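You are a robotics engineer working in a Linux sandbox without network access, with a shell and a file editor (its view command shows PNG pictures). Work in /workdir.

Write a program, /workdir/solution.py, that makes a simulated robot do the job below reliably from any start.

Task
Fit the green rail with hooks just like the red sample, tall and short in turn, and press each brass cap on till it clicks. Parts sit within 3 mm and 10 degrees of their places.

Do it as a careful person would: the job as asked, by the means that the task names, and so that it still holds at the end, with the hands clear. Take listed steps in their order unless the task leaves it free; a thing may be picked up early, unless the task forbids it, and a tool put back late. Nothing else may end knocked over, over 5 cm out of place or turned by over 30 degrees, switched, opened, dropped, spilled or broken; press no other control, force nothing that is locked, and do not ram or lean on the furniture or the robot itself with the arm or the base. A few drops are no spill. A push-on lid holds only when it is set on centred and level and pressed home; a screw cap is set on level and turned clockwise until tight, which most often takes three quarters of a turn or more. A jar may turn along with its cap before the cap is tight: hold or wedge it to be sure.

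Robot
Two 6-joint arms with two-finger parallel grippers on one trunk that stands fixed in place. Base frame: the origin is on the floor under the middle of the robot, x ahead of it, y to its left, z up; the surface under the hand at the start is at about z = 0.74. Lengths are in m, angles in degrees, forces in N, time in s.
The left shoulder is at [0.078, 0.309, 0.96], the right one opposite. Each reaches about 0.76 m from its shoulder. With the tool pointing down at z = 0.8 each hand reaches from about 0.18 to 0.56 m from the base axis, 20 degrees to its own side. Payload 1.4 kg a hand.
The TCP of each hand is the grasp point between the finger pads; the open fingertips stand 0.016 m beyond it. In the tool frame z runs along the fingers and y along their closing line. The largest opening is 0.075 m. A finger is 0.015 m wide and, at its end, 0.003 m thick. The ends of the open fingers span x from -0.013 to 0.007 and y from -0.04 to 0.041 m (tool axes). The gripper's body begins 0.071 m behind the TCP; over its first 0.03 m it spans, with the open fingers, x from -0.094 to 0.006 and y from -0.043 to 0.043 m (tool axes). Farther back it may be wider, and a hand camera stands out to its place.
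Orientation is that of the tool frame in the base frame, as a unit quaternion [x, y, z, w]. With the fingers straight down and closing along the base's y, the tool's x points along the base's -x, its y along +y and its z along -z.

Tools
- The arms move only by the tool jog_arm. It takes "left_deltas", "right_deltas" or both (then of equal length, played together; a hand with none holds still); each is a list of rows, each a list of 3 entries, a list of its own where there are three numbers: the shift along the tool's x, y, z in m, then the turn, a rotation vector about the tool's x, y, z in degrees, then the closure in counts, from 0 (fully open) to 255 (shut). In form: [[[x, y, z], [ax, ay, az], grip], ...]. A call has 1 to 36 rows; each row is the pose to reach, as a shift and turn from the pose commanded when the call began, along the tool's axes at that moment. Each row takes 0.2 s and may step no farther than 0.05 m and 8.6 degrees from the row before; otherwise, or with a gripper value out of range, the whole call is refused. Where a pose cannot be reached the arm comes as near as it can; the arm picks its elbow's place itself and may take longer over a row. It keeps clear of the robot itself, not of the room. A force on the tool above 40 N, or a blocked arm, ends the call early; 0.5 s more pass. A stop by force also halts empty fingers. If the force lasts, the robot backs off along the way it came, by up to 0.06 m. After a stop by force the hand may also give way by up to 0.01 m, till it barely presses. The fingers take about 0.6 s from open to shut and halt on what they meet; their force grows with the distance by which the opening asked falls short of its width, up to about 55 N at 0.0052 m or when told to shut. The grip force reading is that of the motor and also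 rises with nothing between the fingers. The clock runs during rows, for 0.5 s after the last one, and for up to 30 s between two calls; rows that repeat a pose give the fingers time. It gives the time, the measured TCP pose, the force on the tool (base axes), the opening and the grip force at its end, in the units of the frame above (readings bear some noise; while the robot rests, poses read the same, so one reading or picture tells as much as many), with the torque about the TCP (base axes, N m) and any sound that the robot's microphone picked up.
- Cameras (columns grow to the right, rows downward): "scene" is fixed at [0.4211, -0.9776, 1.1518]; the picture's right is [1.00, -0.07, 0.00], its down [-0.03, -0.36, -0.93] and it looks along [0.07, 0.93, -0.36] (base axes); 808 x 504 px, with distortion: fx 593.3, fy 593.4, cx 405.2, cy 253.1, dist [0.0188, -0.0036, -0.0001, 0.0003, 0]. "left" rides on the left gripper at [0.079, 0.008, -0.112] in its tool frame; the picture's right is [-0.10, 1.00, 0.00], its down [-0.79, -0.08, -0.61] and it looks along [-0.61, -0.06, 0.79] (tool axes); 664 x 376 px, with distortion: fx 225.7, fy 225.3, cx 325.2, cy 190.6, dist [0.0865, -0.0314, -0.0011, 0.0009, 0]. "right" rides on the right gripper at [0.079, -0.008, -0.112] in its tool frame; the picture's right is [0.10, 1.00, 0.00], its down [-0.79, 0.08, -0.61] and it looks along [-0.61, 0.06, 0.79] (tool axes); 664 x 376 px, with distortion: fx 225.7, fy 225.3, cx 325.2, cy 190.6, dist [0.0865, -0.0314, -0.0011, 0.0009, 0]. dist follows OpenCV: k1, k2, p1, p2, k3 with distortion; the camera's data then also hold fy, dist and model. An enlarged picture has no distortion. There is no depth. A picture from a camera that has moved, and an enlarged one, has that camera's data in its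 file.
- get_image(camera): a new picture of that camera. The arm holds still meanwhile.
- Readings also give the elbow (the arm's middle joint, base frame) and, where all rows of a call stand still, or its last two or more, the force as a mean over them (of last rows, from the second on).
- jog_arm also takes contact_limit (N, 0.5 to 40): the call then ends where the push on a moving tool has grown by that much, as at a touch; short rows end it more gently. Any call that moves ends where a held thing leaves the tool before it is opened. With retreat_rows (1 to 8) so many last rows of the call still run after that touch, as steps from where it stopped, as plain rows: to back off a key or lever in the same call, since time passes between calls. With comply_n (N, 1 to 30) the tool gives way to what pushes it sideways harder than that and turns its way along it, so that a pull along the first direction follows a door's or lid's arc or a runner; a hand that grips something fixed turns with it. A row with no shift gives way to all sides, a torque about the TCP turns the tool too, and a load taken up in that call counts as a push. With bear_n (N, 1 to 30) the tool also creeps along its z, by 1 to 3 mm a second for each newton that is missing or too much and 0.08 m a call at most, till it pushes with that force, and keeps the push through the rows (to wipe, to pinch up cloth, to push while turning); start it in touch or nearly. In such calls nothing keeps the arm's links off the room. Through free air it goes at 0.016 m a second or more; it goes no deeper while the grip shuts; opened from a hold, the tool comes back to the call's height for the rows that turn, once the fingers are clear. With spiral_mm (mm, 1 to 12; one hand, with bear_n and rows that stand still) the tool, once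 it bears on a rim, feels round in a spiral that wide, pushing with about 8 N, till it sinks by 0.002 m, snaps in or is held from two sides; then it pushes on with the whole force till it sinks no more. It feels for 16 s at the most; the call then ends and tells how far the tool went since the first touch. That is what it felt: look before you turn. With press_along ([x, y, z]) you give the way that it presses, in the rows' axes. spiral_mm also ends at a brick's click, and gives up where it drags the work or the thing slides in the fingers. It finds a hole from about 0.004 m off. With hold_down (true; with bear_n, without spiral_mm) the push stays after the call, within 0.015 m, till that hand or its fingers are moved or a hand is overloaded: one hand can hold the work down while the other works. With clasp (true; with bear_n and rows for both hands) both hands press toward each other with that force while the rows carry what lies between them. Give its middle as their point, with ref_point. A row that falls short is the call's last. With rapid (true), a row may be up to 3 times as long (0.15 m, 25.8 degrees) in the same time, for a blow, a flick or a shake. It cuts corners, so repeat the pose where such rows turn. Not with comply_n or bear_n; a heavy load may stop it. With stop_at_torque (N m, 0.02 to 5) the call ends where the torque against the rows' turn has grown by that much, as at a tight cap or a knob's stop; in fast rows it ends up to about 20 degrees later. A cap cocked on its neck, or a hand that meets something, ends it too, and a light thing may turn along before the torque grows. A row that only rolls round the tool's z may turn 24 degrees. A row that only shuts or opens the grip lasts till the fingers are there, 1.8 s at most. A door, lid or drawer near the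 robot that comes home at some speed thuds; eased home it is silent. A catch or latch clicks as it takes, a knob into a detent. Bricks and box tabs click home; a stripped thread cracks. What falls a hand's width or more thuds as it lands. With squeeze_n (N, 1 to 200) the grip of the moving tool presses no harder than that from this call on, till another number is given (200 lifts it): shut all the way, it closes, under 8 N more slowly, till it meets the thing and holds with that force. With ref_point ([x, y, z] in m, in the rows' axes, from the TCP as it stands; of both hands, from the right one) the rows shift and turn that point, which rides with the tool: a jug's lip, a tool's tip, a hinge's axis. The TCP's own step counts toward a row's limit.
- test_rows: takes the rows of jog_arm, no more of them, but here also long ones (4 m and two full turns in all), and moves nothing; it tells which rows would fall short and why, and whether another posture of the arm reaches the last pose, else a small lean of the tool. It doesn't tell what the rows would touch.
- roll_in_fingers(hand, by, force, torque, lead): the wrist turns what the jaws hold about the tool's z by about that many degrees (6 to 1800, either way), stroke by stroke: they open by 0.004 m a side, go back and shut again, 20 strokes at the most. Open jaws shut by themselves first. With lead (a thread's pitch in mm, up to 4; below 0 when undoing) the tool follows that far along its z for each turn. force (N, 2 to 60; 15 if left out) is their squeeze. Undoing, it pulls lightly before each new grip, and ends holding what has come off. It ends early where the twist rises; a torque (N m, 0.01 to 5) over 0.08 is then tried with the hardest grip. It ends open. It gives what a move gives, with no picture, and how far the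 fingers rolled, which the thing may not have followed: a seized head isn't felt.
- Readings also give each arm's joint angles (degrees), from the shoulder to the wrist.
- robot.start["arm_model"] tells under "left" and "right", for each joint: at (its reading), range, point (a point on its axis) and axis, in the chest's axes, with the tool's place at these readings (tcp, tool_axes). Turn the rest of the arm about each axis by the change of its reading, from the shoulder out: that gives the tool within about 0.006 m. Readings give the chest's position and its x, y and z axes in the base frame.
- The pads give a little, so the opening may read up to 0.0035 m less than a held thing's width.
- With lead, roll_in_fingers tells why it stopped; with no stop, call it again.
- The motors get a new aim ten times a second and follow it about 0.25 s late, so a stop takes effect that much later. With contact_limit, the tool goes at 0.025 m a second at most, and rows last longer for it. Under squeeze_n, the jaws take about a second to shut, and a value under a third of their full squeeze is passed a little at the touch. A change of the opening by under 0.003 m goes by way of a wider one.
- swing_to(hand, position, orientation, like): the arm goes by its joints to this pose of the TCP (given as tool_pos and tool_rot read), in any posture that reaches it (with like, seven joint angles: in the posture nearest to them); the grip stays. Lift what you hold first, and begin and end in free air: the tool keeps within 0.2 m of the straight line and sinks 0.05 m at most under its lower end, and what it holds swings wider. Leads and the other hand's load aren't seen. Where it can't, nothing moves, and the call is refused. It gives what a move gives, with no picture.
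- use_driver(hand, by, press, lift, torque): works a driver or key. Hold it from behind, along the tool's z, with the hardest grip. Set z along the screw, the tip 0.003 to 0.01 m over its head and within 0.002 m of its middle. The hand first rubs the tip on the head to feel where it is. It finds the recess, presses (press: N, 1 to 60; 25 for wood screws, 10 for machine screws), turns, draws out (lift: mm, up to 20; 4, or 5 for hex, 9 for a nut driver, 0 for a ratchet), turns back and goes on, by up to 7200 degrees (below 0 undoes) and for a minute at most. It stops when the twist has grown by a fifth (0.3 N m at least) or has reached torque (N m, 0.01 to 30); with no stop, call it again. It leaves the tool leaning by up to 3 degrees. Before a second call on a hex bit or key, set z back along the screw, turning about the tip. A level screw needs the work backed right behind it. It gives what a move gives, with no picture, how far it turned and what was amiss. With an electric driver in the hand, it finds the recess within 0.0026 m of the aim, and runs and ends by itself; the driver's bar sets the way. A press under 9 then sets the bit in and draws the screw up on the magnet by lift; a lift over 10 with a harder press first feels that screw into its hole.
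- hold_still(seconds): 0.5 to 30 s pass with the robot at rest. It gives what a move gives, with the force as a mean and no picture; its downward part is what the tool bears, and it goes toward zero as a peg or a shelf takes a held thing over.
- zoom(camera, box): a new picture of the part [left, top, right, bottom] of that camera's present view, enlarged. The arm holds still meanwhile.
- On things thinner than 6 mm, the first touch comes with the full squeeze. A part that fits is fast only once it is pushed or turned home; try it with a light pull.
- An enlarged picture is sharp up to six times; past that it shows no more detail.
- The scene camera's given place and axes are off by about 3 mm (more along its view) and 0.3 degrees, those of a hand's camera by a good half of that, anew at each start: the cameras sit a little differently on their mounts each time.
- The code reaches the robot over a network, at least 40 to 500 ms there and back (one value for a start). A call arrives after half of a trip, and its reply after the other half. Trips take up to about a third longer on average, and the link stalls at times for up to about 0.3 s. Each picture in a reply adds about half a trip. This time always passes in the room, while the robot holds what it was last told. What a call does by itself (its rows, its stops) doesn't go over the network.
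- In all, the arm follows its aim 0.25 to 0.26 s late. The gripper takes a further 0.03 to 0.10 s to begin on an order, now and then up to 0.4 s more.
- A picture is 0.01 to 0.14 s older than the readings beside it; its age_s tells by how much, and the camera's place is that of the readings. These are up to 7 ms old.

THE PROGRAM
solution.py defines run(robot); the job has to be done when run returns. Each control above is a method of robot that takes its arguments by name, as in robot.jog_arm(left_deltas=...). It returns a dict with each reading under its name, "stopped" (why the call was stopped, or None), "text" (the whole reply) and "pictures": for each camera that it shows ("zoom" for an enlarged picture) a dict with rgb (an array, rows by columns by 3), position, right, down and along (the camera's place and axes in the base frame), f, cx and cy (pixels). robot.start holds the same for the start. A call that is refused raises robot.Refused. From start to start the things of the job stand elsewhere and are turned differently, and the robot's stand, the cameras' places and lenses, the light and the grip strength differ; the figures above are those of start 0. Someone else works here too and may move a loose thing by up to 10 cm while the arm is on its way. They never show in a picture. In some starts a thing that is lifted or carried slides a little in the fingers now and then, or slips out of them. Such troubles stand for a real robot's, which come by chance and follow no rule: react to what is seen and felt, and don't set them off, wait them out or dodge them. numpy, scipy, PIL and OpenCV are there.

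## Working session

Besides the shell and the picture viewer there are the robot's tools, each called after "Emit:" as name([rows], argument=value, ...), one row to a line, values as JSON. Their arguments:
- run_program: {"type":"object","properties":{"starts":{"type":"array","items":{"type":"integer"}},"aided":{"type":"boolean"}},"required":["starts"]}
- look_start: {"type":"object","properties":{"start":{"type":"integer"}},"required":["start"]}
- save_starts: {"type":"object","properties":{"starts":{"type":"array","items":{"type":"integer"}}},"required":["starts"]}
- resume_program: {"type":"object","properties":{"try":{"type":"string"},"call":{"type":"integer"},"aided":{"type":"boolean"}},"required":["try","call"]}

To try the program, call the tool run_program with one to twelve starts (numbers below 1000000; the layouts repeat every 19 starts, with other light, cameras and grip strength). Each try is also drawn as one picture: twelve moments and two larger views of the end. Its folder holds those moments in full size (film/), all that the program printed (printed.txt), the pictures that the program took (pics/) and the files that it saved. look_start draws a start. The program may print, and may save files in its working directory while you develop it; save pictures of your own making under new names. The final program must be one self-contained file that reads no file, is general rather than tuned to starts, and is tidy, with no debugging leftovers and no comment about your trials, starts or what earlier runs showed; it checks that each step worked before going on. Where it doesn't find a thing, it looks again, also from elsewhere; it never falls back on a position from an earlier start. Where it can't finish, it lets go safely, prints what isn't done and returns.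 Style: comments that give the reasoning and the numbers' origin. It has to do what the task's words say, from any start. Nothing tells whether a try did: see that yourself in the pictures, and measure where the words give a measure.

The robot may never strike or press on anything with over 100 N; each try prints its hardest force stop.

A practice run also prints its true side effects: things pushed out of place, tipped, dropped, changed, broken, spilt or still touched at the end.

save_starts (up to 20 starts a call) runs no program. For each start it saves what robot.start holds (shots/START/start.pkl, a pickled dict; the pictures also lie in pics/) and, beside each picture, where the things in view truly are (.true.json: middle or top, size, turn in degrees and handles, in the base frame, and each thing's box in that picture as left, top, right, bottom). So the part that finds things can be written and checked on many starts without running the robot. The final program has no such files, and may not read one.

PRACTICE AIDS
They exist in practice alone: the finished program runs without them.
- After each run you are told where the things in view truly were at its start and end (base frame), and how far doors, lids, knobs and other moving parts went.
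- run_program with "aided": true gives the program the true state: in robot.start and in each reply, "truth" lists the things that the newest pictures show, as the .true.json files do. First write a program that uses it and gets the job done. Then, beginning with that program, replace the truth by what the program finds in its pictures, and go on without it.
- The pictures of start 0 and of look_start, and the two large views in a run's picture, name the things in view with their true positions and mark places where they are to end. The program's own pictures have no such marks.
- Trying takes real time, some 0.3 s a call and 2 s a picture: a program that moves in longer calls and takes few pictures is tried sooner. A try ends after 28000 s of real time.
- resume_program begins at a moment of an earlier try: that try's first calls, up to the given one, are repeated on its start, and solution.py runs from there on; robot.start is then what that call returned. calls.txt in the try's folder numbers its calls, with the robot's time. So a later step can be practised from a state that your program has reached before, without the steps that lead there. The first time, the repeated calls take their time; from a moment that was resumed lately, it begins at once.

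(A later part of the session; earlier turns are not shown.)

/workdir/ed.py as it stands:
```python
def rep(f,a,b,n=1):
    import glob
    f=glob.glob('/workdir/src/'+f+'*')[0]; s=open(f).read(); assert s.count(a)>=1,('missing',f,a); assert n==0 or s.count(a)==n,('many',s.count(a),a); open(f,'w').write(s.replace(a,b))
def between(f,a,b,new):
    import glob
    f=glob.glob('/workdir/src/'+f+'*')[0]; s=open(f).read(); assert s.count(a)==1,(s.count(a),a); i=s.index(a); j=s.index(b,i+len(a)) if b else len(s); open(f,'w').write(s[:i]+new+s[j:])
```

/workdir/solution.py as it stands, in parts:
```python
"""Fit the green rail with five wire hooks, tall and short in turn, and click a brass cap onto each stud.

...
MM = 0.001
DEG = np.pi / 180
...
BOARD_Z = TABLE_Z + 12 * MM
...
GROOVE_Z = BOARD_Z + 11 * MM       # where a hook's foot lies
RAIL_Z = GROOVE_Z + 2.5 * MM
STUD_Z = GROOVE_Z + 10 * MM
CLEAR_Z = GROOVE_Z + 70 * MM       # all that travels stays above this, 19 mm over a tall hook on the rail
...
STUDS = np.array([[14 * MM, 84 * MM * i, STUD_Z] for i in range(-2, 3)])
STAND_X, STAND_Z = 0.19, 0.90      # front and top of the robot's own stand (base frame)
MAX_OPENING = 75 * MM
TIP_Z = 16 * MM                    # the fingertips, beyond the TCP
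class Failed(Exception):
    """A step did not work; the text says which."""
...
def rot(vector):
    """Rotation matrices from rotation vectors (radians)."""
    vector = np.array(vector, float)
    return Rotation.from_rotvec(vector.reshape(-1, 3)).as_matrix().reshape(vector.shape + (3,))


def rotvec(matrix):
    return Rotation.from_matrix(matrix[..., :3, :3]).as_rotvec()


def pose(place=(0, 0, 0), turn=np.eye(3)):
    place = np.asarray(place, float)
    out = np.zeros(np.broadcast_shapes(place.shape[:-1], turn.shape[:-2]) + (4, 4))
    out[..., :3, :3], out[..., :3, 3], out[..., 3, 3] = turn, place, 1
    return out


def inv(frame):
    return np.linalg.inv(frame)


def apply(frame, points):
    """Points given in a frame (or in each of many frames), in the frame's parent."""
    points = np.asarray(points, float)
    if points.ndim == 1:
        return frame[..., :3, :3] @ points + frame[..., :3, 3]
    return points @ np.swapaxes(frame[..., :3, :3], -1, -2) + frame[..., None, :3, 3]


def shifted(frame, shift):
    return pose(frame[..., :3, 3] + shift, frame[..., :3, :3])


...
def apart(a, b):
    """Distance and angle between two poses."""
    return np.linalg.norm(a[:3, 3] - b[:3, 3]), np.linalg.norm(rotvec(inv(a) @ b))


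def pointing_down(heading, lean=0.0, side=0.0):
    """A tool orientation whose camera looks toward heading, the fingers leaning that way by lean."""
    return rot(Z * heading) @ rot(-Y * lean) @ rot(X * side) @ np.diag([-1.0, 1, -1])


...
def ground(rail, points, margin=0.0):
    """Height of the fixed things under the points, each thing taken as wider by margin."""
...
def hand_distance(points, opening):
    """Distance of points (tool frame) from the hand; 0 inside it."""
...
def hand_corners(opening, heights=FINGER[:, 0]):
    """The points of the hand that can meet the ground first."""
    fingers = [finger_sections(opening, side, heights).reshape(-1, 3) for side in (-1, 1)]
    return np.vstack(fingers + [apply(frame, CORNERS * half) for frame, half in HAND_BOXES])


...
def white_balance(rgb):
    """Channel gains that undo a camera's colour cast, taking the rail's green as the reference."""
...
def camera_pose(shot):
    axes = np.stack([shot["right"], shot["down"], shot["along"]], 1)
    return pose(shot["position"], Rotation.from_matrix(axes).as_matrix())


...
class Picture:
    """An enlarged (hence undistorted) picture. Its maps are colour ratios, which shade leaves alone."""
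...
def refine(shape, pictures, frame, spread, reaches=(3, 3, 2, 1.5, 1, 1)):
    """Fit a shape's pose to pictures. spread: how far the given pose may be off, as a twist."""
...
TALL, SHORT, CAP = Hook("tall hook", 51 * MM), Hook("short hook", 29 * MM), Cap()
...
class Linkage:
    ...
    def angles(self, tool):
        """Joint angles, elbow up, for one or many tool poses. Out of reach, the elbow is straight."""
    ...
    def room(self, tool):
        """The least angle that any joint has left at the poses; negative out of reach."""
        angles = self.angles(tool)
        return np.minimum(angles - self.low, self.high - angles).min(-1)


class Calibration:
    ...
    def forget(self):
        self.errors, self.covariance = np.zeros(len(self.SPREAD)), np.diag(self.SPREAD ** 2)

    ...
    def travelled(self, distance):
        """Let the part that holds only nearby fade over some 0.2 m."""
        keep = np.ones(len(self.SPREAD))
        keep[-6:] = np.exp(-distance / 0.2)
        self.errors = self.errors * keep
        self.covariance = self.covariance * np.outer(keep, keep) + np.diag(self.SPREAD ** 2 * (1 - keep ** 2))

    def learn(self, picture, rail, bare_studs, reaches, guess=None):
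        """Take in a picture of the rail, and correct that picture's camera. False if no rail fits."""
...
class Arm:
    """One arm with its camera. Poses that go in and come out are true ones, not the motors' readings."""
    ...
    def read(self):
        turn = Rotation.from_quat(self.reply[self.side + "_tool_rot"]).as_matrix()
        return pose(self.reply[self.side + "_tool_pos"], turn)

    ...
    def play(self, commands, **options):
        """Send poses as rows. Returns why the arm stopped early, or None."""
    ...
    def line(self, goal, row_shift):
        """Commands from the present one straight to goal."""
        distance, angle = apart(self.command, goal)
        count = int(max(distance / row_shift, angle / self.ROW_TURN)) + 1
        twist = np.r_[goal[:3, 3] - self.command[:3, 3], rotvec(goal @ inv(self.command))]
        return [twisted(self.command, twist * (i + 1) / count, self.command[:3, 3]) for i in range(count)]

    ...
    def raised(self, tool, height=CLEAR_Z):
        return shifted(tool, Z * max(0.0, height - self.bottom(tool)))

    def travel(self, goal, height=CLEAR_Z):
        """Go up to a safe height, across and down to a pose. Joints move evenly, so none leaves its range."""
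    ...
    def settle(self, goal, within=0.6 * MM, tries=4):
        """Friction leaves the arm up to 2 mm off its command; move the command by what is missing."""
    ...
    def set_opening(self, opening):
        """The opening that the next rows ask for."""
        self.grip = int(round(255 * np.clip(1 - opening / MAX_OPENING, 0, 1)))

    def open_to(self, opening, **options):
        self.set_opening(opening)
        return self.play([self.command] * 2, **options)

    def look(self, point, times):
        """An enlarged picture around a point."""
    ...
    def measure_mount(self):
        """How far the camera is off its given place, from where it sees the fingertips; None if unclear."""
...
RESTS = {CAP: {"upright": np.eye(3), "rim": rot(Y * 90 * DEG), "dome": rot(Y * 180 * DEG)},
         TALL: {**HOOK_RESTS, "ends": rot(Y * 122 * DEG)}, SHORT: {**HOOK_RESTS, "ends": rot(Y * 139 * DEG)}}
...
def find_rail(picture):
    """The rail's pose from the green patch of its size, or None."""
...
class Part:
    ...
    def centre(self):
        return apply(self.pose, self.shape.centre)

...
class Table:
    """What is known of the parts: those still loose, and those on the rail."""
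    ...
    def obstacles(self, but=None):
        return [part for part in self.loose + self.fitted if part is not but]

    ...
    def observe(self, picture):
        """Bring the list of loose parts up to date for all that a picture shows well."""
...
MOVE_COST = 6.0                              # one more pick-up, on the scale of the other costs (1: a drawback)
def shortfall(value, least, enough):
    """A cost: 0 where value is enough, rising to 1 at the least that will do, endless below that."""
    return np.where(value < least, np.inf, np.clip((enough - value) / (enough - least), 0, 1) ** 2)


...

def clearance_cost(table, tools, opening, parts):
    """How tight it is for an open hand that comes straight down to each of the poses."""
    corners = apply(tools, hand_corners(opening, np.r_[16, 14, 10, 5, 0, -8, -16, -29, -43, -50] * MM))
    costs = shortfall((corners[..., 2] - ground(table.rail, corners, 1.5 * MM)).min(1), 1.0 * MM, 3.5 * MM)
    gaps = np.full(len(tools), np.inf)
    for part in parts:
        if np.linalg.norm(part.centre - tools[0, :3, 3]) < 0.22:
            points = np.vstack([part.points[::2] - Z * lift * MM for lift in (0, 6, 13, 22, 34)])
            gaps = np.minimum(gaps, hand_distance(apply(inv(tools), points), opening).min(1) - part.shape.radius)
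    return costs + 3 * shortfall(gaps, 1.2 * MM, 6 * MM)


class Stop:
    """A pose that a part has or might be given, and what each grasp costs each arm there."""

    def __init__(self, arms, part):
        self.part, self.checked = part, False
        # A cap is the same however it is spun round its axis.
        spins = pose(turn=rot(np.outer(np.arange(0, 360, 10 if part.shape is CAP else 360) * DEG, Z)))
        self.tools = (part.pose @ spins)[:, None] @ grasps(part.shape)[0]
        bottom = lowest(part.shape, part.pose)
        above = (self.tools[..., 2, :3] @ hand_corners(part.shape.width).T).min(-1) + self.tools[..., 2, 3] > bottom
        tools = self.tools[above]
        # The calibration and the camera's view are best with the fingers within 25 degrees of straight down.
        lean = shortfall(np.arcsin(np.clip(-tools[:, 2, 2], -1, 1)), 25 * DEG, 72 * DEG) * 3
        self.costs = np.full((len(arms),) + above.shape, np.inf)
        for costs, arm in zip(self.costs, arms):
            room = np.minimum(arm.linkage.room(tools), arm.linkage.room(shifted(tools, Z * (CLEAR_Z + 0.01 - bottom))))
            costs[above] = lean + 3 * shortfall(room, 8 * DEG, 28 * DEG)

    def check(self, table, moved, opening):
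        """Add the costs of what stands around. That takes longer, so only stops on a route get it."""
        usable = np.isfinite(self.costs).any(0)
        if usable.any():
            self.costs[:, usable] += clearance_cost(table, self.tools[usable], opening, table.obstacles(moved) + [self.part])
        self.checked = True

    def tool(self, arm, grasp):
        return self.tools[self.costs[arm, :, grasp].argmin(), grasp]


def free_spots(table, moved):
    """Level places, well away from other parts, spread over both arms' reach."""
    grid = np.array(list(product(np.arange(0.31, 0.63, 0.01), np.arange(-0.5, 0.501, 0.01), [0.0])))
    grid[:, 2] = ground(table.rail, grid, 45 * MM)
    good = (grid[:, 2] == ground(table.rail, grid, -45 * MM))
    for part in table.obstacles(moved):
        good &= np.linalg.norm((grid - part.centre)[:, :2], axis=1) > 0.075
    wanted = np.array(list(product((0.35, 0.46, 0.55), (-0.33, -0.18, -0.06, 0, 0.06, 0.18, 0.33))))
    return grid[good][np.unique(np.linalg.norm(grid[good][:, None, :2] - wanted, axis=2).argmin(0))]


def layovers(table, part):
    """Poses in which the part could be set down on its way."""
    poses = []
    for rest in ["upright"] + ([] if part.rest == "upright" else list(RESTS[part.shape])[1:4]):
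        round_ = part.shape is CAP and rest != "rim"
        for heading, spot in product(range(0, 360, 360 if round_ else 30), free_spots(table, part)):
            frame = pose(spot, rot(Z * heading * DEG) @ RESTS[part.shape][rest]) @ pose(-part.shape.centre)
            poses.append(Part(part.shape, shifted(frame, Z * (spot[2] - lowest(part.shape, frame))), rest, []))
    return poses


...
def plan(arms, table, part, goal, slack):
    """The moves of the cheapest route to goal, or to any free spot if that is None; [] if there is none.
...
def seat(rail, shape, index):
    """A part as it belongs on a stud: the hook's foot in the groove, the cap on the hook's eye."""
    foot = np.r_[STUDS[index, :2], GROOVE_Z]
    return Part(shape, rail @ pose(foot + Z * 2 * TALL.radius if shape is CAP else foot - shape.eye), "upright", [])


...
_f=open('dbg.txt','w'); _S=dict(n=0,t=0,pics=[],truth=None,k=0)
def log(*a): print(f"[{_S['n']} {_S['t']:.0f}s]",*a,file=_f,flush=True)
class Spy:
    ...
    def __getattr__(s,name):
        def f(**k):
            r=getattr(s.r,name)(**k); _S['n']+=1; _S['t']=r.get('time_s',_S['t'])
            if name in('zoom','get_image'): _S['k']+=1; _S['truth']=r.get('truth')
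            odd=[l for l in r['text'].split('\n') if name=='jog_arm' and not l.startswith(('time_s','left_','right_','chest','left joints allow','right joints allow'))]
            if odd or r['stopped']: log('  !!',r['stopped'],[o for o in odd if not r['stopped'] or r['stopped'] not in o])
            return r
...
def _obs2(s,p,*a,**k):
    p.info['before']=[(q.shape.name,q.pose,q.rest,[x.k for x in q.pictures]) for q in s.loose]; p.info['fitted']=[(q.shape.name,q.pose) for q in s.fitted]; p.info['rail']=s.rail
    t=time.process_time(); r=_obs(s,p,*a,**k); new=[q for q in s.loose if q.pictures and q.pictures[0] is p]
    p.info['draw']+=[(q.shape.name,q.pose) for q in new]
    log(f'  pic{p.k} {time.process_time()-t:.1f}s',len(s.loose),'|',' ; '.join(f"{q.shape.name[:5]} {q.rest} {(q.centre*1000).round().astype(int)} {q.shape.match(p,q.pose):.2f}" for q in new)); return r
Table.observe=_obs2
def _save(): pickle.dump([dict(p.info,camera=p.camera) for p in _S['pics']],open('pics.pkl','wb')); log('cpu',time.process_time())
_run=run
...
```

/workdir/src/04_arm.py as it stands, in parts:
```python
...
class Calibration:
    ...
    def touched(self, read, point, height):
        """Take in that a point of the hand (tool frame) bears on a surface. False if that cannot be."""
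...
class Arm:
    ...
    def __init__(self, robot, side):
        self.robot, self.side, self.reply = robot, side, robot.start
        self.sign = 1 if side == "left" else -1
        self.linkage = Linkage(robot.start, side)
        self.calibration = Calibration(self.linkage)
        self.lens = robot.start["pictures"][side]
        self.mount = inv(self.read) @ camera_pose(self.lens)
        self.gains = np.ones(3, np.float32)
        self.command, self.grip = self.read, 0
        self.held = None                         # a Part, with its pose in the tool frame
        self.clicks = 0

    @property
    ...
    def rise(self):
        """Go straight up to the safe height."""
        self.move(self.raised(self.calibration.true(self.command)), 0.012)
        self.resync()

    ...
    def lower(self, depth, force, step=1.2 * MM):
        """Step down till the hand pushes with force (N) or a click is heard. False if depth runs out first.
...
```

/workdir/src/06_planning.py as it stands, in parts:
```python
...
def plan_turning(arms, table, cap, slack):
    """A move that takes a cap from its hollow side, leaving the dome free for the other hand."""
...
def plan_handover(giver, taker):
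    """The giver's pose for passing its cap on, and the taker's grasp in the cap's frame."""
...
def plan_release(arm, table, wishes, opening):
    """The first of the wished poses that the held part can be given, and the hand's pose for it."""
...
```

```bash
cd /workdir && cat > src/07_job.py <<'E'
# ---------------------------------------------------------------- looking around

SIGHT = np.array([-np.sin(17 * DEG), 0, np.cos(17 * DEG)])    # middle of the view that the fingers leave free
PATTERN = (TALL, SHORT, TALL, SHORT, TALL)                    # as on the red sample


def bearing(arm, point):
    return np.arctan2(*(point - arm.linkage.base)[1::-1])


def viewpoints(arm, point, distance, headings, leans=(15, 5, 25, -5, 35, 45, 55), sides=(0,)):
    """Reachable poses from which the arm's camera has a point in its free view. Angles in degrees,
    the headings counted from the way that the arm stretches toward the point."""
    turns = np.array([rot(Z * bearing(arm, point)) @ rot(-Y * lean * DEG) @ rot(X * side * DEG)
                      @ pointing_down(heading * DEG) for heading, lean, side in product(headings, leans, sides)])
    tools = pose(point - turns @ (arm.mount[:3, 3] + SIGHT * distance), turns)
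    corners = apply(tools, hand_corners(MAX_OPENING))
    floor = np.where(corners[..., 0] < STAND_X + 0.03, STAND_Z + 0.03, CLEAR_Z)
    return tools[(arm.linkage.room(tools) > 14 * DEG) & (corners[..., 2] > floor).all(1)]


class Workplace:
    """Both arms, the table, and the ways of finding out what is where."""

    def __init__(self, robot):
        self.robot = robot
        self.arms = [Arm(robot, "left"), Arm(robot, "right")]
        self.rail = self.table = self.busy = None
        self.seats = []                      # the five hooks and then the five caps, as they belong

    @property
    def bare_studs(self):
        return [index for index in range(5) if self.seats[index] not in self.table.fitted]

    def other(self, arm):
        return self.arms[arm is self.arms[0]]

    def park(self, arm):
        """Fold the arm away on its own side."""
        heading = arm.sign * 35 * DEG
        place = arm.linkage.base * [1, 1, 0] + rot(Z * heading) @ [0.26, 0, 0.97]
        arm.set_opening(MAX_OPENING)
        arm.travel(pose(place, pointing_down(heading)), 0.9)

    def use(self, arm):
        """Only one arm is over the table at a time."""
        if self.busy not in (None, arm):
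            self.park(self.busy)
        self.busy = arm
        arm.set_opening(MAX_OPENING)

    def prepare(self):
        for arm in self.arms:
            self.park(arm)
        self.locate_rail()
        for arm in self.arms:
            self.calibrate(arm)
            # The narrow rail leaves heights away from it in doubt by up to a centimetre; touch settles them.
            for x, y in ((0.34, 0.3), (0.62, 0.3), (0.56, 0.03)):
                self.feel_ground(arm, np.array([x, arm.sign * y, BOARD_Z]))
            for part in self.table.loose:
                part.pictures = [picture for picture in part.pictures if picture.mount is not arm.mount]
            self.survey(arm, (0.35, 0.5, 0.65), (0.12, 0.38), 0)

    def locate_rail(self):
        """Roughly: the calibration then counts every place from this pose of the rail."""
        shot = self.robot.start["pictures"]["scene"]
        rail = find_rail(Picture(shot, camera_pose(shot), np.ones(3, np.float32), 1.0))
        for y, arm in product((0.05, 0.25), self.arms):
            if rail is None:
                point = np.array([0.47, arm.sign * y, RAIL_Z])
                self.use(arm)
                arm.travel(viewpoints(arm, point, 0.38, [arm.sign * 25])[0])
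                rail = find_rail(arm.look(point, 1.1))
        if rail is None:
            raise Failed("the green rail is not to be seen")
        self.rail, self.table = rail, Table(rail)
        self.seats = [seat(rail, shape, index % 5) for index, shape in enumerate(PATTERN + (CAP,) * 5)]

    def calibrate(self, arm):
        """Look at the rail from postures that differ as much as possible."""
        self.use(arm)
        middle = apply(self.rail, [0, arm.sign * 0.06, RAIL_Z])
        firsts = viewpoints(arm, middle, 0.36, [(rotvec(self.rail)[2] - bearing(arm, middle)) / DEG], (15, 25, 35, 45))
        for tool in firsts:
            arm.travel(tool)
            offset = arm.measure_mount()
            log("mount", arm.side, None if offset is None else offset * 1000)
            if offset is not None:
                arm.mount = shifted(arm.mount, offset)
                break
        arm.gains = white_balance(arm.look(middle, 3).shot["rgb"])
        views = [(firsts[0], middle)]
        choices = [(tool, point) for point in apply(self.rail, STUDS) for distance in (0.24, 0.31)
                   for tool in viewpoints(arm, point, distance, range(-90, 91, 45), range(-10, 41, 10), (-25, 0, 25))]
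        postures = arm.linkage.angles(np.array([tool for tool, _ in views + choices])) * [2, 1, 1, 1, 2, 0.7]
        gaps = np.linalg.norm(postures[1:] - postures[0], axis=1)
        for _ in range(8):
            views.append(choices[gaps.argmax()])
            gaps = np.minimum(gaps, np.linalg.norm(postures[1:] - postures[1 + gaps.argmax()], axis=1))
        pictures = []
        for tool, point in views:
            arm.travel(tool)
            pictures.append(arm.look(point, 1.5 if pictures else 1.2))
            arm.calibration.learn(pictures[-1], self.rail, self.bare_studs, (40, 40, 25, 12, 6, 3, 2, 2))
        # Early views were matched from far off. Start afresh with each picture already nearly in place.
        rough = arm.calibration.errors
        arm.calibration.forget()
        good = 0
        for picture in pictures:
            arm.calibration.travelled(0.3)
            good += arm.calibration.learn(picture, self.rail, self.bare_studs, (6, 3, 2, 2), rough)
        log("calibrated", good, abs(arm.calibration.errors / arm.calibration.SPREAD).max())
        if good < 5:
            raise Failed(f"the {arm.side} arm could not be calibrated on the rail")

    def feel_ground(self, arm, near):
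        """Touch a free spot lightly with the fingertips."""
        self.view(near, 0.28, [0], 1.9, arm)
        spot = free_spots(self.table, None, near[None, :2])[0]
        tools = [pose(spot - turn[:, 2] * TIP_Z, turn)
                 for turn in (pointing_down(bearing(arm, spot), lean * DEG) for lean in (10, 20, 30, 40))]
        tools = [tool for tool in tools if arm.linkage.room(tool) > 22 * DEG]
        if not tools or np.linalg.norm(spot - near) > 0.12:
            return
        arm.set_opening(CAP.width)
        arm.travel(shifted(tools[0], Z * 14 * MM))
        if arm.lower(26 * MM, 4, 2 * MM):
            corners = hand_corners(arm.opening)
            # Under that push the joints bend by half a millimetre, which their motors do not read.
            arm.calibration.touched(arm.read, corners[apply(arm.tool, corners)[:, 2].argmin()], spot[2] - 0.5 * MM)
        arm.rise()

    def view(self, point, distance, headings, times, arm=None):
        """Look at a point from the first heading that can be reached, and note what is there."""
        arm = arm or self.arms[int(point[1] < 0)]
        tools = viewpoints(arm, point, distance, headings)
        if len(tools):
            self.use(arm)
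            arm.travel(tools[0])
            self.table.observe(arm.look(point, times))

    def survey(self, arm, xs, ys, heading):
        for row, y in enumerate(ys):
            for x in xs[::-1 if row % 2 else 1]:
                point = np.array([x, arm.sign * y, BOARD_Z])
                self.view(point, 0.3, [heading - bearing(arm, point) / DEG, 0], 1.9, arm)

    def inspect(self, place):
        """Look at the part near a place from one side after another, till its pose is beyond doubt."""
        for heading in (-35, 35, 0, -75, 75):
            self.view(place, 0.235, [heading], 3.2)
            near = [part for part in self.table.loose if np.linalg.norm(part.centre - place) < 0.03]
            if all(part.sure for part in near):
                break

    def missing(self):
        """How many parts are nowhere on the list."""
        shapes = [part.shape for part in self.table.obstacles()]
        return sum(max([seat.shape for seat in self.seats].count(shape) - shapes.count(shape), 0) for shape in RESTS)

    def take_stock(self, near=None, rounds=2):
        """Make sure of all doubtful parts and search for missing ones: near a place, then ever wider."""
        looks = [(near + shift * 0.1, 0) for shift in ([] if near is None else [0 * X, X, -X])]
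        if rounds > 0:
            grid = [np.array([x, y, BOARD_Z]) for y in (-0.38, -0.12, 0.12, 0.38) for x in (0.33, 0.48, 0.63)]
            grid.sort(key=lambda point: 0 if near is None else (point[1] * near[1] < 0) + np.linalg.norm(point - near))
            looks += [(point, 30) for point in grid]
        if rounds > 1:
            looks += [(np.array([x, y, BOARD_Z]), -30) for y in np.arange(-0.7, 0.71, 0.2) for x in (0.27, 0.42, 0.57, 0.72, 0.8)]
        inspected = []
        for point, heading in [(None, 0)] + looks:
            if point is not None:
                self.view(point, 0.3, [heading, 0], 2.0)
            for part in sorted(self.table.loose, key=lambda part: -part.centre[1] * self.busy.sign):
                doubtful = [now for now in self.table.loose if np.linalg.norm(now.centre - part.centre) < 0.02 and not now.sure]
                if doubtful and all(np.linalg.norm(part.centre - place) > 0.02 for place in inspected):
                    inspected.append(part.centre)
                    self.inspect(part.centre)
            if not self.missing():
                break


E
cat > src/08_handling.py <<'E'
# ---------------------------------------------------------------- handling

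SLACKS = (13 * MM, 7 * MM)                   # how much wider than a part the fingers open: usually, and in a crowd
HOOK_SQUEEZE, CAP_SQUEEZE = 20, 200          # N; 200 lifts the limit, as a cap is pressed on through the grip
PRESS = 24                                   # N: a cap clicks at about 10 and slides in the fingers at about 28
IN_HAND = np.r_[np.full(3, 2 * MM), np.full(3, 8 * DEG)]


def followed(old, new):
    """The new pose of a part; for a cap, without any spin round its axis since the old one."""
    if old.shape is not CAP:
        return new
    return pose(new[:3, 3], rot(np.cross(old.pose[:3, 2], new[:3, 2])) @ old.pose[:3, :3])


class Job(Workplace):
    def run(self):
        self.prepare()
        self.take_stock()
        attempts = dict.fromkeys(self.seats, 0)
        while True:
            # The hooks go on in their order along the rail, and then a cap on each.
            todo = [goal for index, goal in enumerate(self.seats) if goal not in self.table.fitted and attempts[goal] < 12
                    and (index < 5 or self.seats[index - 5] in self.table.fitted)]
            if not todo:
                return
            attempts[todo[0]] += 1
            try:
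                if not self.advance(todo[0]):
                    attempts[todo[0]] += 4
            except Failed as trouble:
                log("TROUBLE", trouble)
                self.recover()

    def advance(self, goal):
        """Make one move toward filling a seat. False if there is none to make."""
        move = self.next_move(goal)
        if move is None:
            log("NOMOVE", self.seats.index(goal))
            for part in self.table.loose:
                part.sure = False
            self.take_stock(goal.centre)
            return False
        log("MOVE", self.seats.index(goal), move.arm.side, move.part.shape.name, move.part.rest, move.part.centre * 1000, "w", round(move.width * 1000), "lean", round(np.arccos(-move.tool[2, 2]) / DEG), "->", move.result and move.result.rest, move.result and move.result.centre * 1000)
        self.pick(move)
        arm = move.arm if move.result else self.hand_over(move.arm)
        self.put(arm, move.result, move.opening)
        return True

    def next_move(self, goal):
        """Share the parts out among the seats so that few need a detour, and plan for this seat's part."""
        parts = [part for part in self.table.loose if part.shape is goal.shape]
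        seats = [other for other in self.seats if other.shape is goal.shape and other not in self.table.fitted]
        if not parts:
            return None
        takes, gives = (np.array([Stop(self.arms, part).costs.min(1).ravel() for part in group]) for group in (parts, seats))
        costs = np.minimum((takes[:, None] + gives).min(2), MOVE_COST)
        costs += 10 * cdist([part.centre for part in parts], [other.centre for other in seats]) ** 2
        costs[linear_sum_assignment(costs)] = 0
        parts = [parts[row] for row in costs[:, seats.index(goal)].argsort()]
        # If none of them can go, something is in the way: put that aside.
        blockers = [other for other in self.table.loose
                    if any(0 < np.linalg.norm(other.centre - part.centre) < 0.07 for part in parts + [goal])]
        on_seat = [other for other in blockers if cdist(other.points, goal.points).min() < 4 * MM]
        wishes = [(part, goal) for part in parts if on_seat in ([], [part])] + [(other, None) for other in on_seat + blockers]
        for (part, target), slack in product(wishes, SLACKS):
            if part.shape is CAP and part.pose[2, 2] < 0.3:
                move = plan_turning(self.arms, self.table, part, slack)
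            else:
                move = plan(self.arms, self.table, part, target, slack)
            if move:
                return move
        return None

    def pick(self, move):
        """Take a part, after checking that it still lies as planned."""
        arm, old = move.arm, move.part
        self.use(arm)
        arm.travel(arm.raised(move.tool))
        picture = arm.look(old.centre, 3.0)
        neighbours = self.table.obstacles(old)
        self.table.observe(picture)
        part = min([part for part in self.table.loose if part.shape is old.shape],
                   key=lambda part: np.linalg.norm(part.centre - old.centre), default=None)
        if part is None or np.linalg.norm(part.centre - old.centre) > 8 * MM or part.pose[:3, 2] @ old.pose[:3, 2] < 0.96:
            raise Failed(f"the {old.shape.name} is not as it was")
        part.pose = followed(old, part.pose)
        grip = inv(old.pose) @ move.tool
        if arm.linkage.room(part.pose @ grip) < 3 * DEG or apart(old.pose, part.pose)[1] > 15 * DEG:
            raise Failed(f"the {old.shape.name} has been turned")
        if least_gap((part.pose @ grip)[None], move.opening, self.table.obstacles(part))[0] < 0.2 * MM:
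            raise Failed("something is in the way of the fingers")
        arm.open_to(move.opening)
        over = arm.raised(part.pose @ grip, part.points[:, 2].max() + 5 * MM)
        arm.move(over)
        frame = self.sighted(arm, part, np.r_[np.full(3, 1.5 * MM), np.full(3, 2 * DEG)])
        tool = shifted(part.pose @ grip, apply(frame, part.shape.centre) - part.centre) if part.shape is CAP else frame @ grip
        # Its height is known better from the ground than from this picture.
        sight = part.centre - apply(arm.tool, arm.mount[:3, 3])
        back = -0.6 * sight * (apply(frame, part.shape.centre) - part.centre)[2] / sight[2]
        frame, tool = shifted(frame, back), shifted(tool, back)
        arm.settle(shifted(tool, Z * (over - tool)[2, 3]), 1.2 * MM)
        arm.move(tool, 0.008)
        arm.settle(tool)
        self.table.loose.remove(part)
        self.shut(arm, part.shape, frame, move.width, tool)
        arm.rise()
        self.check_grip(arm)

    @staticmethod
    def sighted(arm, part, spread, reaches=(4, 3, 2, 1.5, 1, 1), least=None):
        """The pose of a part that is about where it is thought to be, from a new picture."""
        picture = arm.look(part.centre, 3.2)
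        frame = followed(part, refine(part.shape, [picture], part.pose, spread, reaches))
        match = part.shape.match(picture, frame)
        log("   sighted", picture, part, frame, match)
        if match < (least or part.shape.least_match):
            raise Failed(f"the {part.shape.name} is not where it should be")
        return frame

    @staticmethod
    def shut(arm, shape, frame, width, aim):
        """Close the fingers on a part. They centre it, so across them it lies as it would have at the aim."""
        arm.open_to(0, squeeze_n=CAP_SQUEEZE if shape is CAP else HOOK_SQUEEZE)
        arm.play([arm.command])
        held = inv(arm.tool) @ frame
        held[1, 3] = (inv(aim) @ frame)[1, 3]
        arm.held, arm.gripped = Part(shape, held, "held"), arm.opening
        log("   shut", round(arm.opening * 1000, 1), round(width * 1000, 1), "miss", (arm.tool - aim)[:3, 3] * 1000)
        # The pads give by up to 3.5 mm.
        if not max(width - 4 * MM, 0.8 * MM) < arm.opening < width + 3 * MM:
            raise Failed(f"the fingers missed the {shape.name}")

    @staticmethod
    def check_grip(arm):
        if arm.opening < max(arm.gripped - 3 * MM, 0.6 * MM):
            raise Failed(f"the {arm.held.shape.name} has slipped")

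    def check_held(self, arm):
        """See whether the part has slid in the fingers."""
        self.check_grip(arm)
        part = Part(arm.held.shape, arm.tool @ arm.held.pose, "held")
        frame = self.sighted(arm, part, IN_HAND, (6, 4, 3, 2, 1.5, 1, 1), 0.3)
        if np.linalg.norm(apply(frame, part.shape.points) - part.points, axis=1).max() > 2.5 * MM:
            log("   SLID")
            arm.held.pose = inv(arm.tool) @ frame

    def hand_over(self, giver):
        """Pass an upside-down cap to the other hand, which takes it from the dome's side. Returns that arm."""
        taker = self.other(giver)
        tool, grip = plan_handover(giver, taker)
        giver.travel(tool)
        self.check_held(giver)
        cap = Part(CAP, giver.tool @ giver.held.pose, "held")
        taker.set_opening(CAP.width + 18 * MM)
        taker.travel(cap.pose @ grip @ pose(-Z * 0.07), 0.85)
        for distance in (25 * MM, 0):
            cap.pose = self.sighted(taker, cap, np.r_[np.full(3, 4 * MM), np.full(3, DEG)], (10, 8, 6, 4, 2, 1.5, 1, 1))
            taker.move(cap.pose @ grip @ pose(-Z * distance), 0.008)
        taker.settle(cap.pose @ grip)
        self.shut(taker, CAP, cap.pose, CAP.width, cap.pose @ grip)
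        giver.open_to(CAP.width + 18 * MM)
        giver.held = None
        giver.move(giver.tool @ pose(-Z * 0.06), 0.01)
        self.park(giver)
        self.busy = taker
        self.check_held(taker)
        return taker

    def put(self, arm, wish, opening):
        """Set the held part down as wished; if it has slid too far for that, then on any free spot."""
        for attempt in range(4):
            if wish:
                wish, tool = plan_release(arm, self.table, [wish], opening)
            if not wish:
                part = Part(arm.held.shape, arm.tool @ arm.held.pose, "held")
                spots = sorted(layovers(self.table, part), key=lambda spot: (spot.rest != "upright", np.linalg.norm(spot.centre - part.centre)))
                wish, tool = plan_release(arm, self.table, spots, opening)
            if not wish:
                raise Failed(f"there is no way to set the {arm.held.shape.name} down")
            if attempt and apart(arm.tool, arm.raised(tool))[0] < 0.03:
                break
            arm.travel(arm.raised(tool))
            if wish.rest == "fitted":
                arm.calibration.learn(arm.look(wish.centre, 2.0), self.rail, self.bare_studs, (4, 3, 2, 2))
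            self.check_held(arm)
        # Line up 4 mm over the stud's tip; from there on only the height changes.
        over = shifted(tool, Z * (STUD_Z - GROOVE_Z + 4 * MM))
        arm.move(over)
        arm.settle(over, 0.6 * MM if wish.rest == "fitted" else 2 * MM)
        log("   over", (arm.tool - over)[:3, 3] * 1000, arm.look(wish.centre, 3.2), Part(wish.shape, arm.tool @ arm.held.pose, ""))
        arm.play(arm.line(shifted(arm.command, -Z * (STUD_Z - GROOVE_Z)), 3 * MM))
        clicks = arm.clicks
        if wish.rest == "fitted" and wish.shape is CAP:
            arm.lower(20 * MM, PRESS, 2 * MM)
            arm.lower(2 * MM, PRESS, 2 * MM)
        else:
            arm.lower(8 * MM, 3)
        self.let_go(arm, opening)
        if wish.rest == "fitted":
            self.verify(arm, wish, arm.clicks > clicks)
        else:
            self.table.loose.append(wish)
            self.table.observe(arm.look(wish.centre, 3.0))
            self.take_stock(wish.centre)

    @staticmethod
    def let_go(arm, opening):
        """Open just enough, go straight up, and open wide."""
        arm.open_to(max(opening, arm.opening))
        arm.held = None
        arm.rise()
        arm.open_to(MAX_OPENING)

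    def verify(self, arm, goal, clicked):
        """Count a part as fitted if a hook is seen in its place, or a cap has clicked."""
        if goal.shape is CAP and not clicked:
            raise Failed("the cap did not click")
        frame = self.sighted(arm, goal, np.r_[np.full(2, 3 * MM), 0.7 * MM, np.full(3, 6 * DEG if goal.shape is not CAP else DEG)])
        # The task allows 3 mm and 10 degrees; a wire that rests on the groove's edge tilts a hook by 7.
        off = np.linalg.norm(apply(frame, goal.shape.centre) - goal.centre)
        if goal.shape is not CAP and (off > 2.6 * MM or apart(frame, goal.pose)[1] > 5 * DEG):
            raise Failed(f"the {goal.shape.name} is not seated")
        self.table.fitted.append(goal)

    def recover(self):
        """After a mishap: empty hands, and a fresh look at where it happened."""
        place = apply(self.busy.tool, Z * TIP_Z) * [1, 1, 0] + Z * BOARD_Z
        for arm in self.arms:
            self.let_go(arm, arm.opening + 10 * MM)
        self.park(self.other(self.busy))
        self.view(place, 0.26, [0], 2.2, self.busy)
        self.take_stock(place)

    def report(self):
        for index, goal in enumerate(self.seats):
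            if goal not in self.table.fitted:
                print(f"Not done: the {goal.shape.name} on stud {index % 5 + 1} from the right.")


def run(robot):
    job = Job(robot)
    try:
        job.run()
    except (Failed, robot.Refused) as trouble:
        print(f"Stopped: {trouble}.")
    for arm in job.arms:
        job.park(arm)
    job.report()
E
cat > /tmp/e.py <<'E'
import sys; sys.path.insert(0,'/workdir')
from ed import *
between('06','def clearance_cost','class Stop','''def least_gap(tools, opening, parts):
    """How near an open hand comes to the parts on its way straight down to each of the poses."""
    gaps = np.full(len(tools), np.inf)
    for part in parts:
        if np.linalg.norm(part.centre - tools[0, :3, 3]) < 0.22:
            points = np.vstack([part.points[::2] - Z * lift * MM for lift in (0, 6, 13, 22, 34)])
            gaps = np.minimum(gaps, hand_distance(apply(inv(tools), points), opening).min(1) - part.shape.radius)
    return gaps


def clearance_cost(table, tools, opening, parts):
    corners = apply(tools, hand_corners(opening, np.r_[16, 14, 10, 5, 0, -8, -16, -29, -43, -50] * MM))
    height = (corners[..., 2] - ground(table.rail, corners, 1.5 * MM)).min(1)
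    return shortfall(height, 1.0 * MM, 3.5 * MM) + 3 * shortfall(least_gap(tools, opening, parts), 1.2 * MM, 6 * MM)


''')
rep('06','''def free_spots(table, moved):
    """Level places, well away from other parts, spread over both arms' reach."""''','''def free_spots(table, moved, wanted):
    """Level places, well away from the other parts, as near as can be to the wanted ones."""''')
rep('06','''    wanted = np.array(list(product((0.35, 0.46, 0.55), (-0.33, -0.18, -0.06, 0, 0.06, 0.18, 0.33))))
''','')
rep('06','''    poses = []
''','''    poses = []
    spots = free_spots(table, part, np.array(list(product((0.35, 0.46, 0.55), (-0.33, -0.18, -0.06, 0, 0.06, 0.18, 0.33)))))
''')
rep('06','free_spots(table, part)):','spots):')
rep('04','''        self.clicks = 0
''','''        self.gripped = 0.0                       # the opening at which it was taken
        self.clicks = 0
''')
rep('08','        neighbours = self.table.obstacles(old)\n','')
E
python3 /tmp/e.py
cat > exp/debug.py <<'E'

import pickle,time,traceback
np.set_printoptions(linewidth=200,suppress=True,precision=1)
_f=open('dbg.txt','w'); _S=dict(n=0,t=0,pics=[],truth=None,k=0,job=None,rail=None)
def _tr(p,part,frame):
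    s=part.shape; mid=apply(frame,(s.points.max(0)+s.points.min(0))/2)
    if _S['rail'] is None: return ''
    M=_S['job'].rail@inv(_S['rail']); c=[(apply(M,o['centre'])-mid,o) for o in p.truth or [] if o['name'][:4]==s.name[:4] or (s is CAP and 'cap' in o['name'])]
    if not c: return 'truth none'
    d,o=min(c,key=lambda c:np.linalg.norm(c[0])); yaw=(o['yaw']+90+(rotvec(M)[2]-np.arctan2(frame[1,0],frame[0,0]))/DEG+180)%360-180
    return f"ERR {d*1000} tilt {o['tilt']}/{np.arccos(np.clip(frame[2,2],-1,1))/DEG:.0f}"+('' if s is CAP else f' yaw {yaw:.0f}')
def log(*a):
    if a[0]=='   sighted':
        _,p,part,frame,m=a; p.info['draw'].append((part.shape.name,frame)); p.info['prior']=(part.shape.name,part.pose,part.rest)
        a=(f'   sighted pic{p.k}',part.rest,(apply(frame,part.shape.centre)-part.centre)*1000,rotvec(frame@inv(part.pose))/DEG,f'{m:.2f}',_tr(p,part,frame))
    if a[0]=='   over': a[2].info['draw'].append((a[3].shape.name,a[3].pose)); a=(f'   over pic{a[2].k}',a[1],_tr(a[2],a[3],a[3].pose))
    print(re.sub(r'(?<=\S) +',' ',' '.join(map(str,(f"[{_S['n']} {_S['t']:.0f}s]",)+a))).replace('[ ','['),file=_f,flush=True)
class Spy:
    def __init__(s,r): s.r=r; s.start=r.start; s.Refused=r.Refused; s.note(r.start)
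    def note(s,r):
        for o in r.get('truth') or []:
            if o['name']=='green rail': _S['rail']=pose([*o['centre'][:2],0],rot(Z*(o['yaw']+90)*DEG))
    def __getattr__(s,name):
        def f(**k):
            r=getattr(s.r,name)(**k); _S['n']+=1; _S['t']=r.get('time_s',_S['t'])
            if name in('zoom','get_image'): _S['k']+=1; _S['truth']=r.get('truth'); s.note(r)
            odd=[l for l in r['text'].split('\n') if (name=='jog_arm' or 'heard' in l) and not l.startswith(('time_s','left_','right_','chest','left joints allow','right joints allow','stops so far'))]
            if odd or r['stopped']: log('  !!',r['stopped'],[o for o in odd if not r['stopped'] or r['stopped'] not in o])
            return r
        return f
_look=Arm.look
def _look2(s,*a,**k):
    p=_look(s,*a,**k); p.k=_S['k']; p.truth=_S['truth']; p.info=dict(k=p.k,n=_S['n'],side=s.side,gains=s.gains,opening=s.opening,truth=p.truth,scale=p.scale,read=p.read,mount=p.mount,draw=[],camera=p.camera); _S['pics'].append(p.info); return p
Arm.look=_look2
_obs=Table.observe
def _obs2(s,p,*a,**k):
    p.info['before']=[(q.shape.name,q.pose,q.rest,[x.k for x in q.pictures]) for q in s.loose]; p.info['fitted']=[(q.shape.name,q.pose) for q in s.fitted]; p.info['rail']=s.rail
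    t=time.process_time(); r=_obs(s,p,*a,**k); new=[q for q in s.loose if q.pictures and q.pictures[0] is p]
    p.info['draw']+=[(q.shape.name,q.pose) for q in new]
    log(f'  pic{p.k} {time.process_time()-t:.1f}s',len(s.loose),'|',' ; '.join(f"{q.shape.name[:5]} {q.rest} {(q.centre*1000).round().astype(int)} {q.match:.2f}" for q in new)); return r
Table.observe=_obs2
_init=Job.__init__
def _init2(s,r): _init(s,r); _S['job']=s
Job.__init__=_init2
def _save(): pickle.dump(_S['pics'],open('pics.pkl','wb')); log('cpu',time.process_time())
_run=run
def run(robot):
    try: _run(Spy(robot))
    except Exception: log(traceback.format_exc()); raise
    finally: _save()
E
cat > build.sh <<'E'
#!/bin/bash
# debug build by default; "final" strips the log lines
cd /workdir
if [ "$1" = final ]; then cat src/0*.py | grep -v '^ *log(' > solution.py; else cat src/0*.py $@ exp/debug.py > solution.py; fi
python3 -m py_compile solution.py && (python3 -m pyflakes solution.py 2>/dev/null | head)
E
chmod +x build.sh; ./build.sh
```

```text
(no output)
```

Emit:
run_program(starts=[5,10,13], aided=true)

```text
start 5: the program ran to its end; ended at 1076 s after 688 calls; force stops 0; side effects: none; picture: runs/009_start5/film.png
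truly, at the start (base frame, m): tall wire hook middle [0.624, 0.051, 0.777], turned 80.0 degrees; short wire hook middle [0.465, -0.345, 0.766], turned -132.0 degrees; tall wire hook middle [0.536, -0.29, 0.777], turned -48.0 degrees; short wire hook middle [0.635, -0.03, 0.766], turned 89.0 degrees; tall wire hook middle [0.504, 0.284, 0.777], turned 104.0 degrees; brass dome cap middle [0.375, 0.154, 0.747], turned 86.0 degrees; brass dome cap middle [0.371, -0.087, 0.747], turned -20.0 degrees; brass dome cap middle [0.639, -0.226, 0.759], turned 3.0 degrees; brass dome cap middle [0.541, 0.08, 0.759], turned -161.0 degrees; brass dome cap middle [0.595, -0.304, 0.759], turned -166.0 degrees; green rail middle [0.453, -0.05, 0.763], turned -90.0 degrees
truly, at the end (base frame, m): tall wire hook middle [0.456, -0.05, 0.789], turned -89.0 degrees; short wire hook middle [0.455, -0.135, 0.778], turned -90.0 degrees; tall wire hook middle [0.456, -0.218, 0.789], turned -89.0 degrees; short wire hook middle [0.455, 0.034, 0.778], turned -89.0 degrees; tall wire hook middle [0.461, 0.325, 0.777], turned 180.0 degrees; brass dome cap middle [0.375, 0.154, 0.747], turned 86.0 degrees; brass dome cap middle [0.467, -0.05, 0.774], turned 28.0 degrees; brass dome cap middle [0.467, -0.134, 0.774], turned 1.0 degrees; brass dome cap middle [0.467, 0.034, 0.774], turned -162.0 degrees; brass dome cap middle [0.468, -0.218, 0.774], turned 162.0 degrees
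Not done: the tall hook on stud 5 from the right.
Not done: the cap on stud 5 from the right.

start 10: the program ran to its end; ended at 793 s after 625 calls; force stops 0; side effects: none; picture: runs/009_start10/film.png
truly, at the start (base frame, m): tall wire hook middle [0.375, 0.231, 0.765], turned -89.0 degrees; short wire hook middle [0.641, -0.082, 0.766], turned -13.0 degrees; tall wire hook middle [0.497, -0.355, 0.777], turned 72.0 degrees; short wire hook middle [0.613, 0.282, 0.766], turned -2.0 degrees; tall wire hook middle [0.549, 0.357, 0.777], turned -136.0 degrees; brass dome cap middle [0.51, 0.303, 0.759], turned -104.0 degrees; brass dome cap middle [0.448, 0.256, 0.759], turned -75.0 degrees; brass dome cap middle [0.636, 0.013, 0.759], turned 152.0 degrees; brass dome cap middle [0.367, -0.063, 0.747], turned 77.0 degrees; brass dome cap middle [0.592, -0.112, 0.759], turned 22.0 degrees; green rail middle [0.453, -0.05, 0.763], turned -90.0 degrees; hook rail job board middle [0.671, -0.05, 0.786], turned -90.0 degrees
truly, at the end (base frame, m): tall wire hook middle [0.454, -0.05, 0.789], turned -88.0 degrees; short wire hook middle [0.454, -0.134, 0.778], turned -90.0 degrees; tall wire hook middle [0.454, -0.217, 0.789], turned -91.0 degrees; short wire hook middle [0.455, 0.034, 0.778], turned -88.0 degrees; tall wire hook middle [0.455, 0.118, 0.789], turned -87.0 degrees; brass dome cap middle [0.467, 0.118, 0.774], turned -95.0 degrees; brass dome cap middle [0.467, 0.034, 0.774], turned -153.0 degrees; brass dome cap middle [0.467, -0.05, 0.774], turned 159.0 degrees; brass dome cap middle [0.467, -0.134, 0.774], turned -24.0 degrees; brass dome cap middle [0.467, -0.218, 0.774], turned 14.0 degrees

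start 13: the program ran to its end; ended at 1278 s after 772 calls; force stops 0; side effects: none; picture: runs/009_start13/film.png
truly, at the start (base frame, m): tall wire hook middle [0.636, 0.097, 0.777], turned -124.0 degrees; short wire hook middle [0.388, -0.144, 0.754], turned -2.0 degrees; tall wire hook middle [0.524, -0.101, 0.777], turned -26.0 degrees; short wire hook middle [0.514, 0.199, 0.766], turned 101.0 degrees; tall wire hook middle [0.458, 0.098, 0.777], turned 162.0 degrees; brass dome cap middle [0.375, 0.014, 0.747], turned -170.0 degrees; brass dome cap middle [0.455, 0.232, 0.759], turned -129.0 degrees; brass dome cap middle [0.377, 0.162, 0.747], turned 14.0 degrees; brass dome cap middle [0.371, -0.305, 0.747], turned -49.0 degrees; brass dome cap middle [0.554, -0.215, 0.759], turned -129.0 degrees; green rail middle [0.453, -0.15, 0.763], turned -90.0 degrees; hook rail job board middle [0.671, -0.15, 0.786], turned -90.0 degrees
truly, at the end (base frame, m): tall wire hook middle [0.456, -0.15, 0.789], turned -89.0 degrees; short wire hook middle [0.455, -0.235, 0.778], turned -90.0 degrees; tall wire hook middle [0.455, -0.319, 0.789], turned -91.0 degrees; short wire hook middle [0.455, -0.067, 0.778], turned -91.0 degrees; tall wire hook middle [0.458, 0.098, 0.777], turned 162.0 degrees; brass dome cap middle [0.468, -0.234, 0.774], turned 111.0 degrees; brass dome cap middle [0.468, -0.066, 0.774], turned -172.0 degrees; brass dome cap middle [0.468, -0.15, 0.774], turned 96.0 degrees; brass dome cap middle [0.622, 0.076, 0.763], turned -136.0 degrees; brass dome cap middle [0.468, -0.318, 0.774], turned -100.0 degrees; green rail middle [0.454, -0.15, 0.763], turned -90.0 degrees
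Not done: the tall hook on stud 5 from the right.
Not done: the cap on stud 5 from the right.
```

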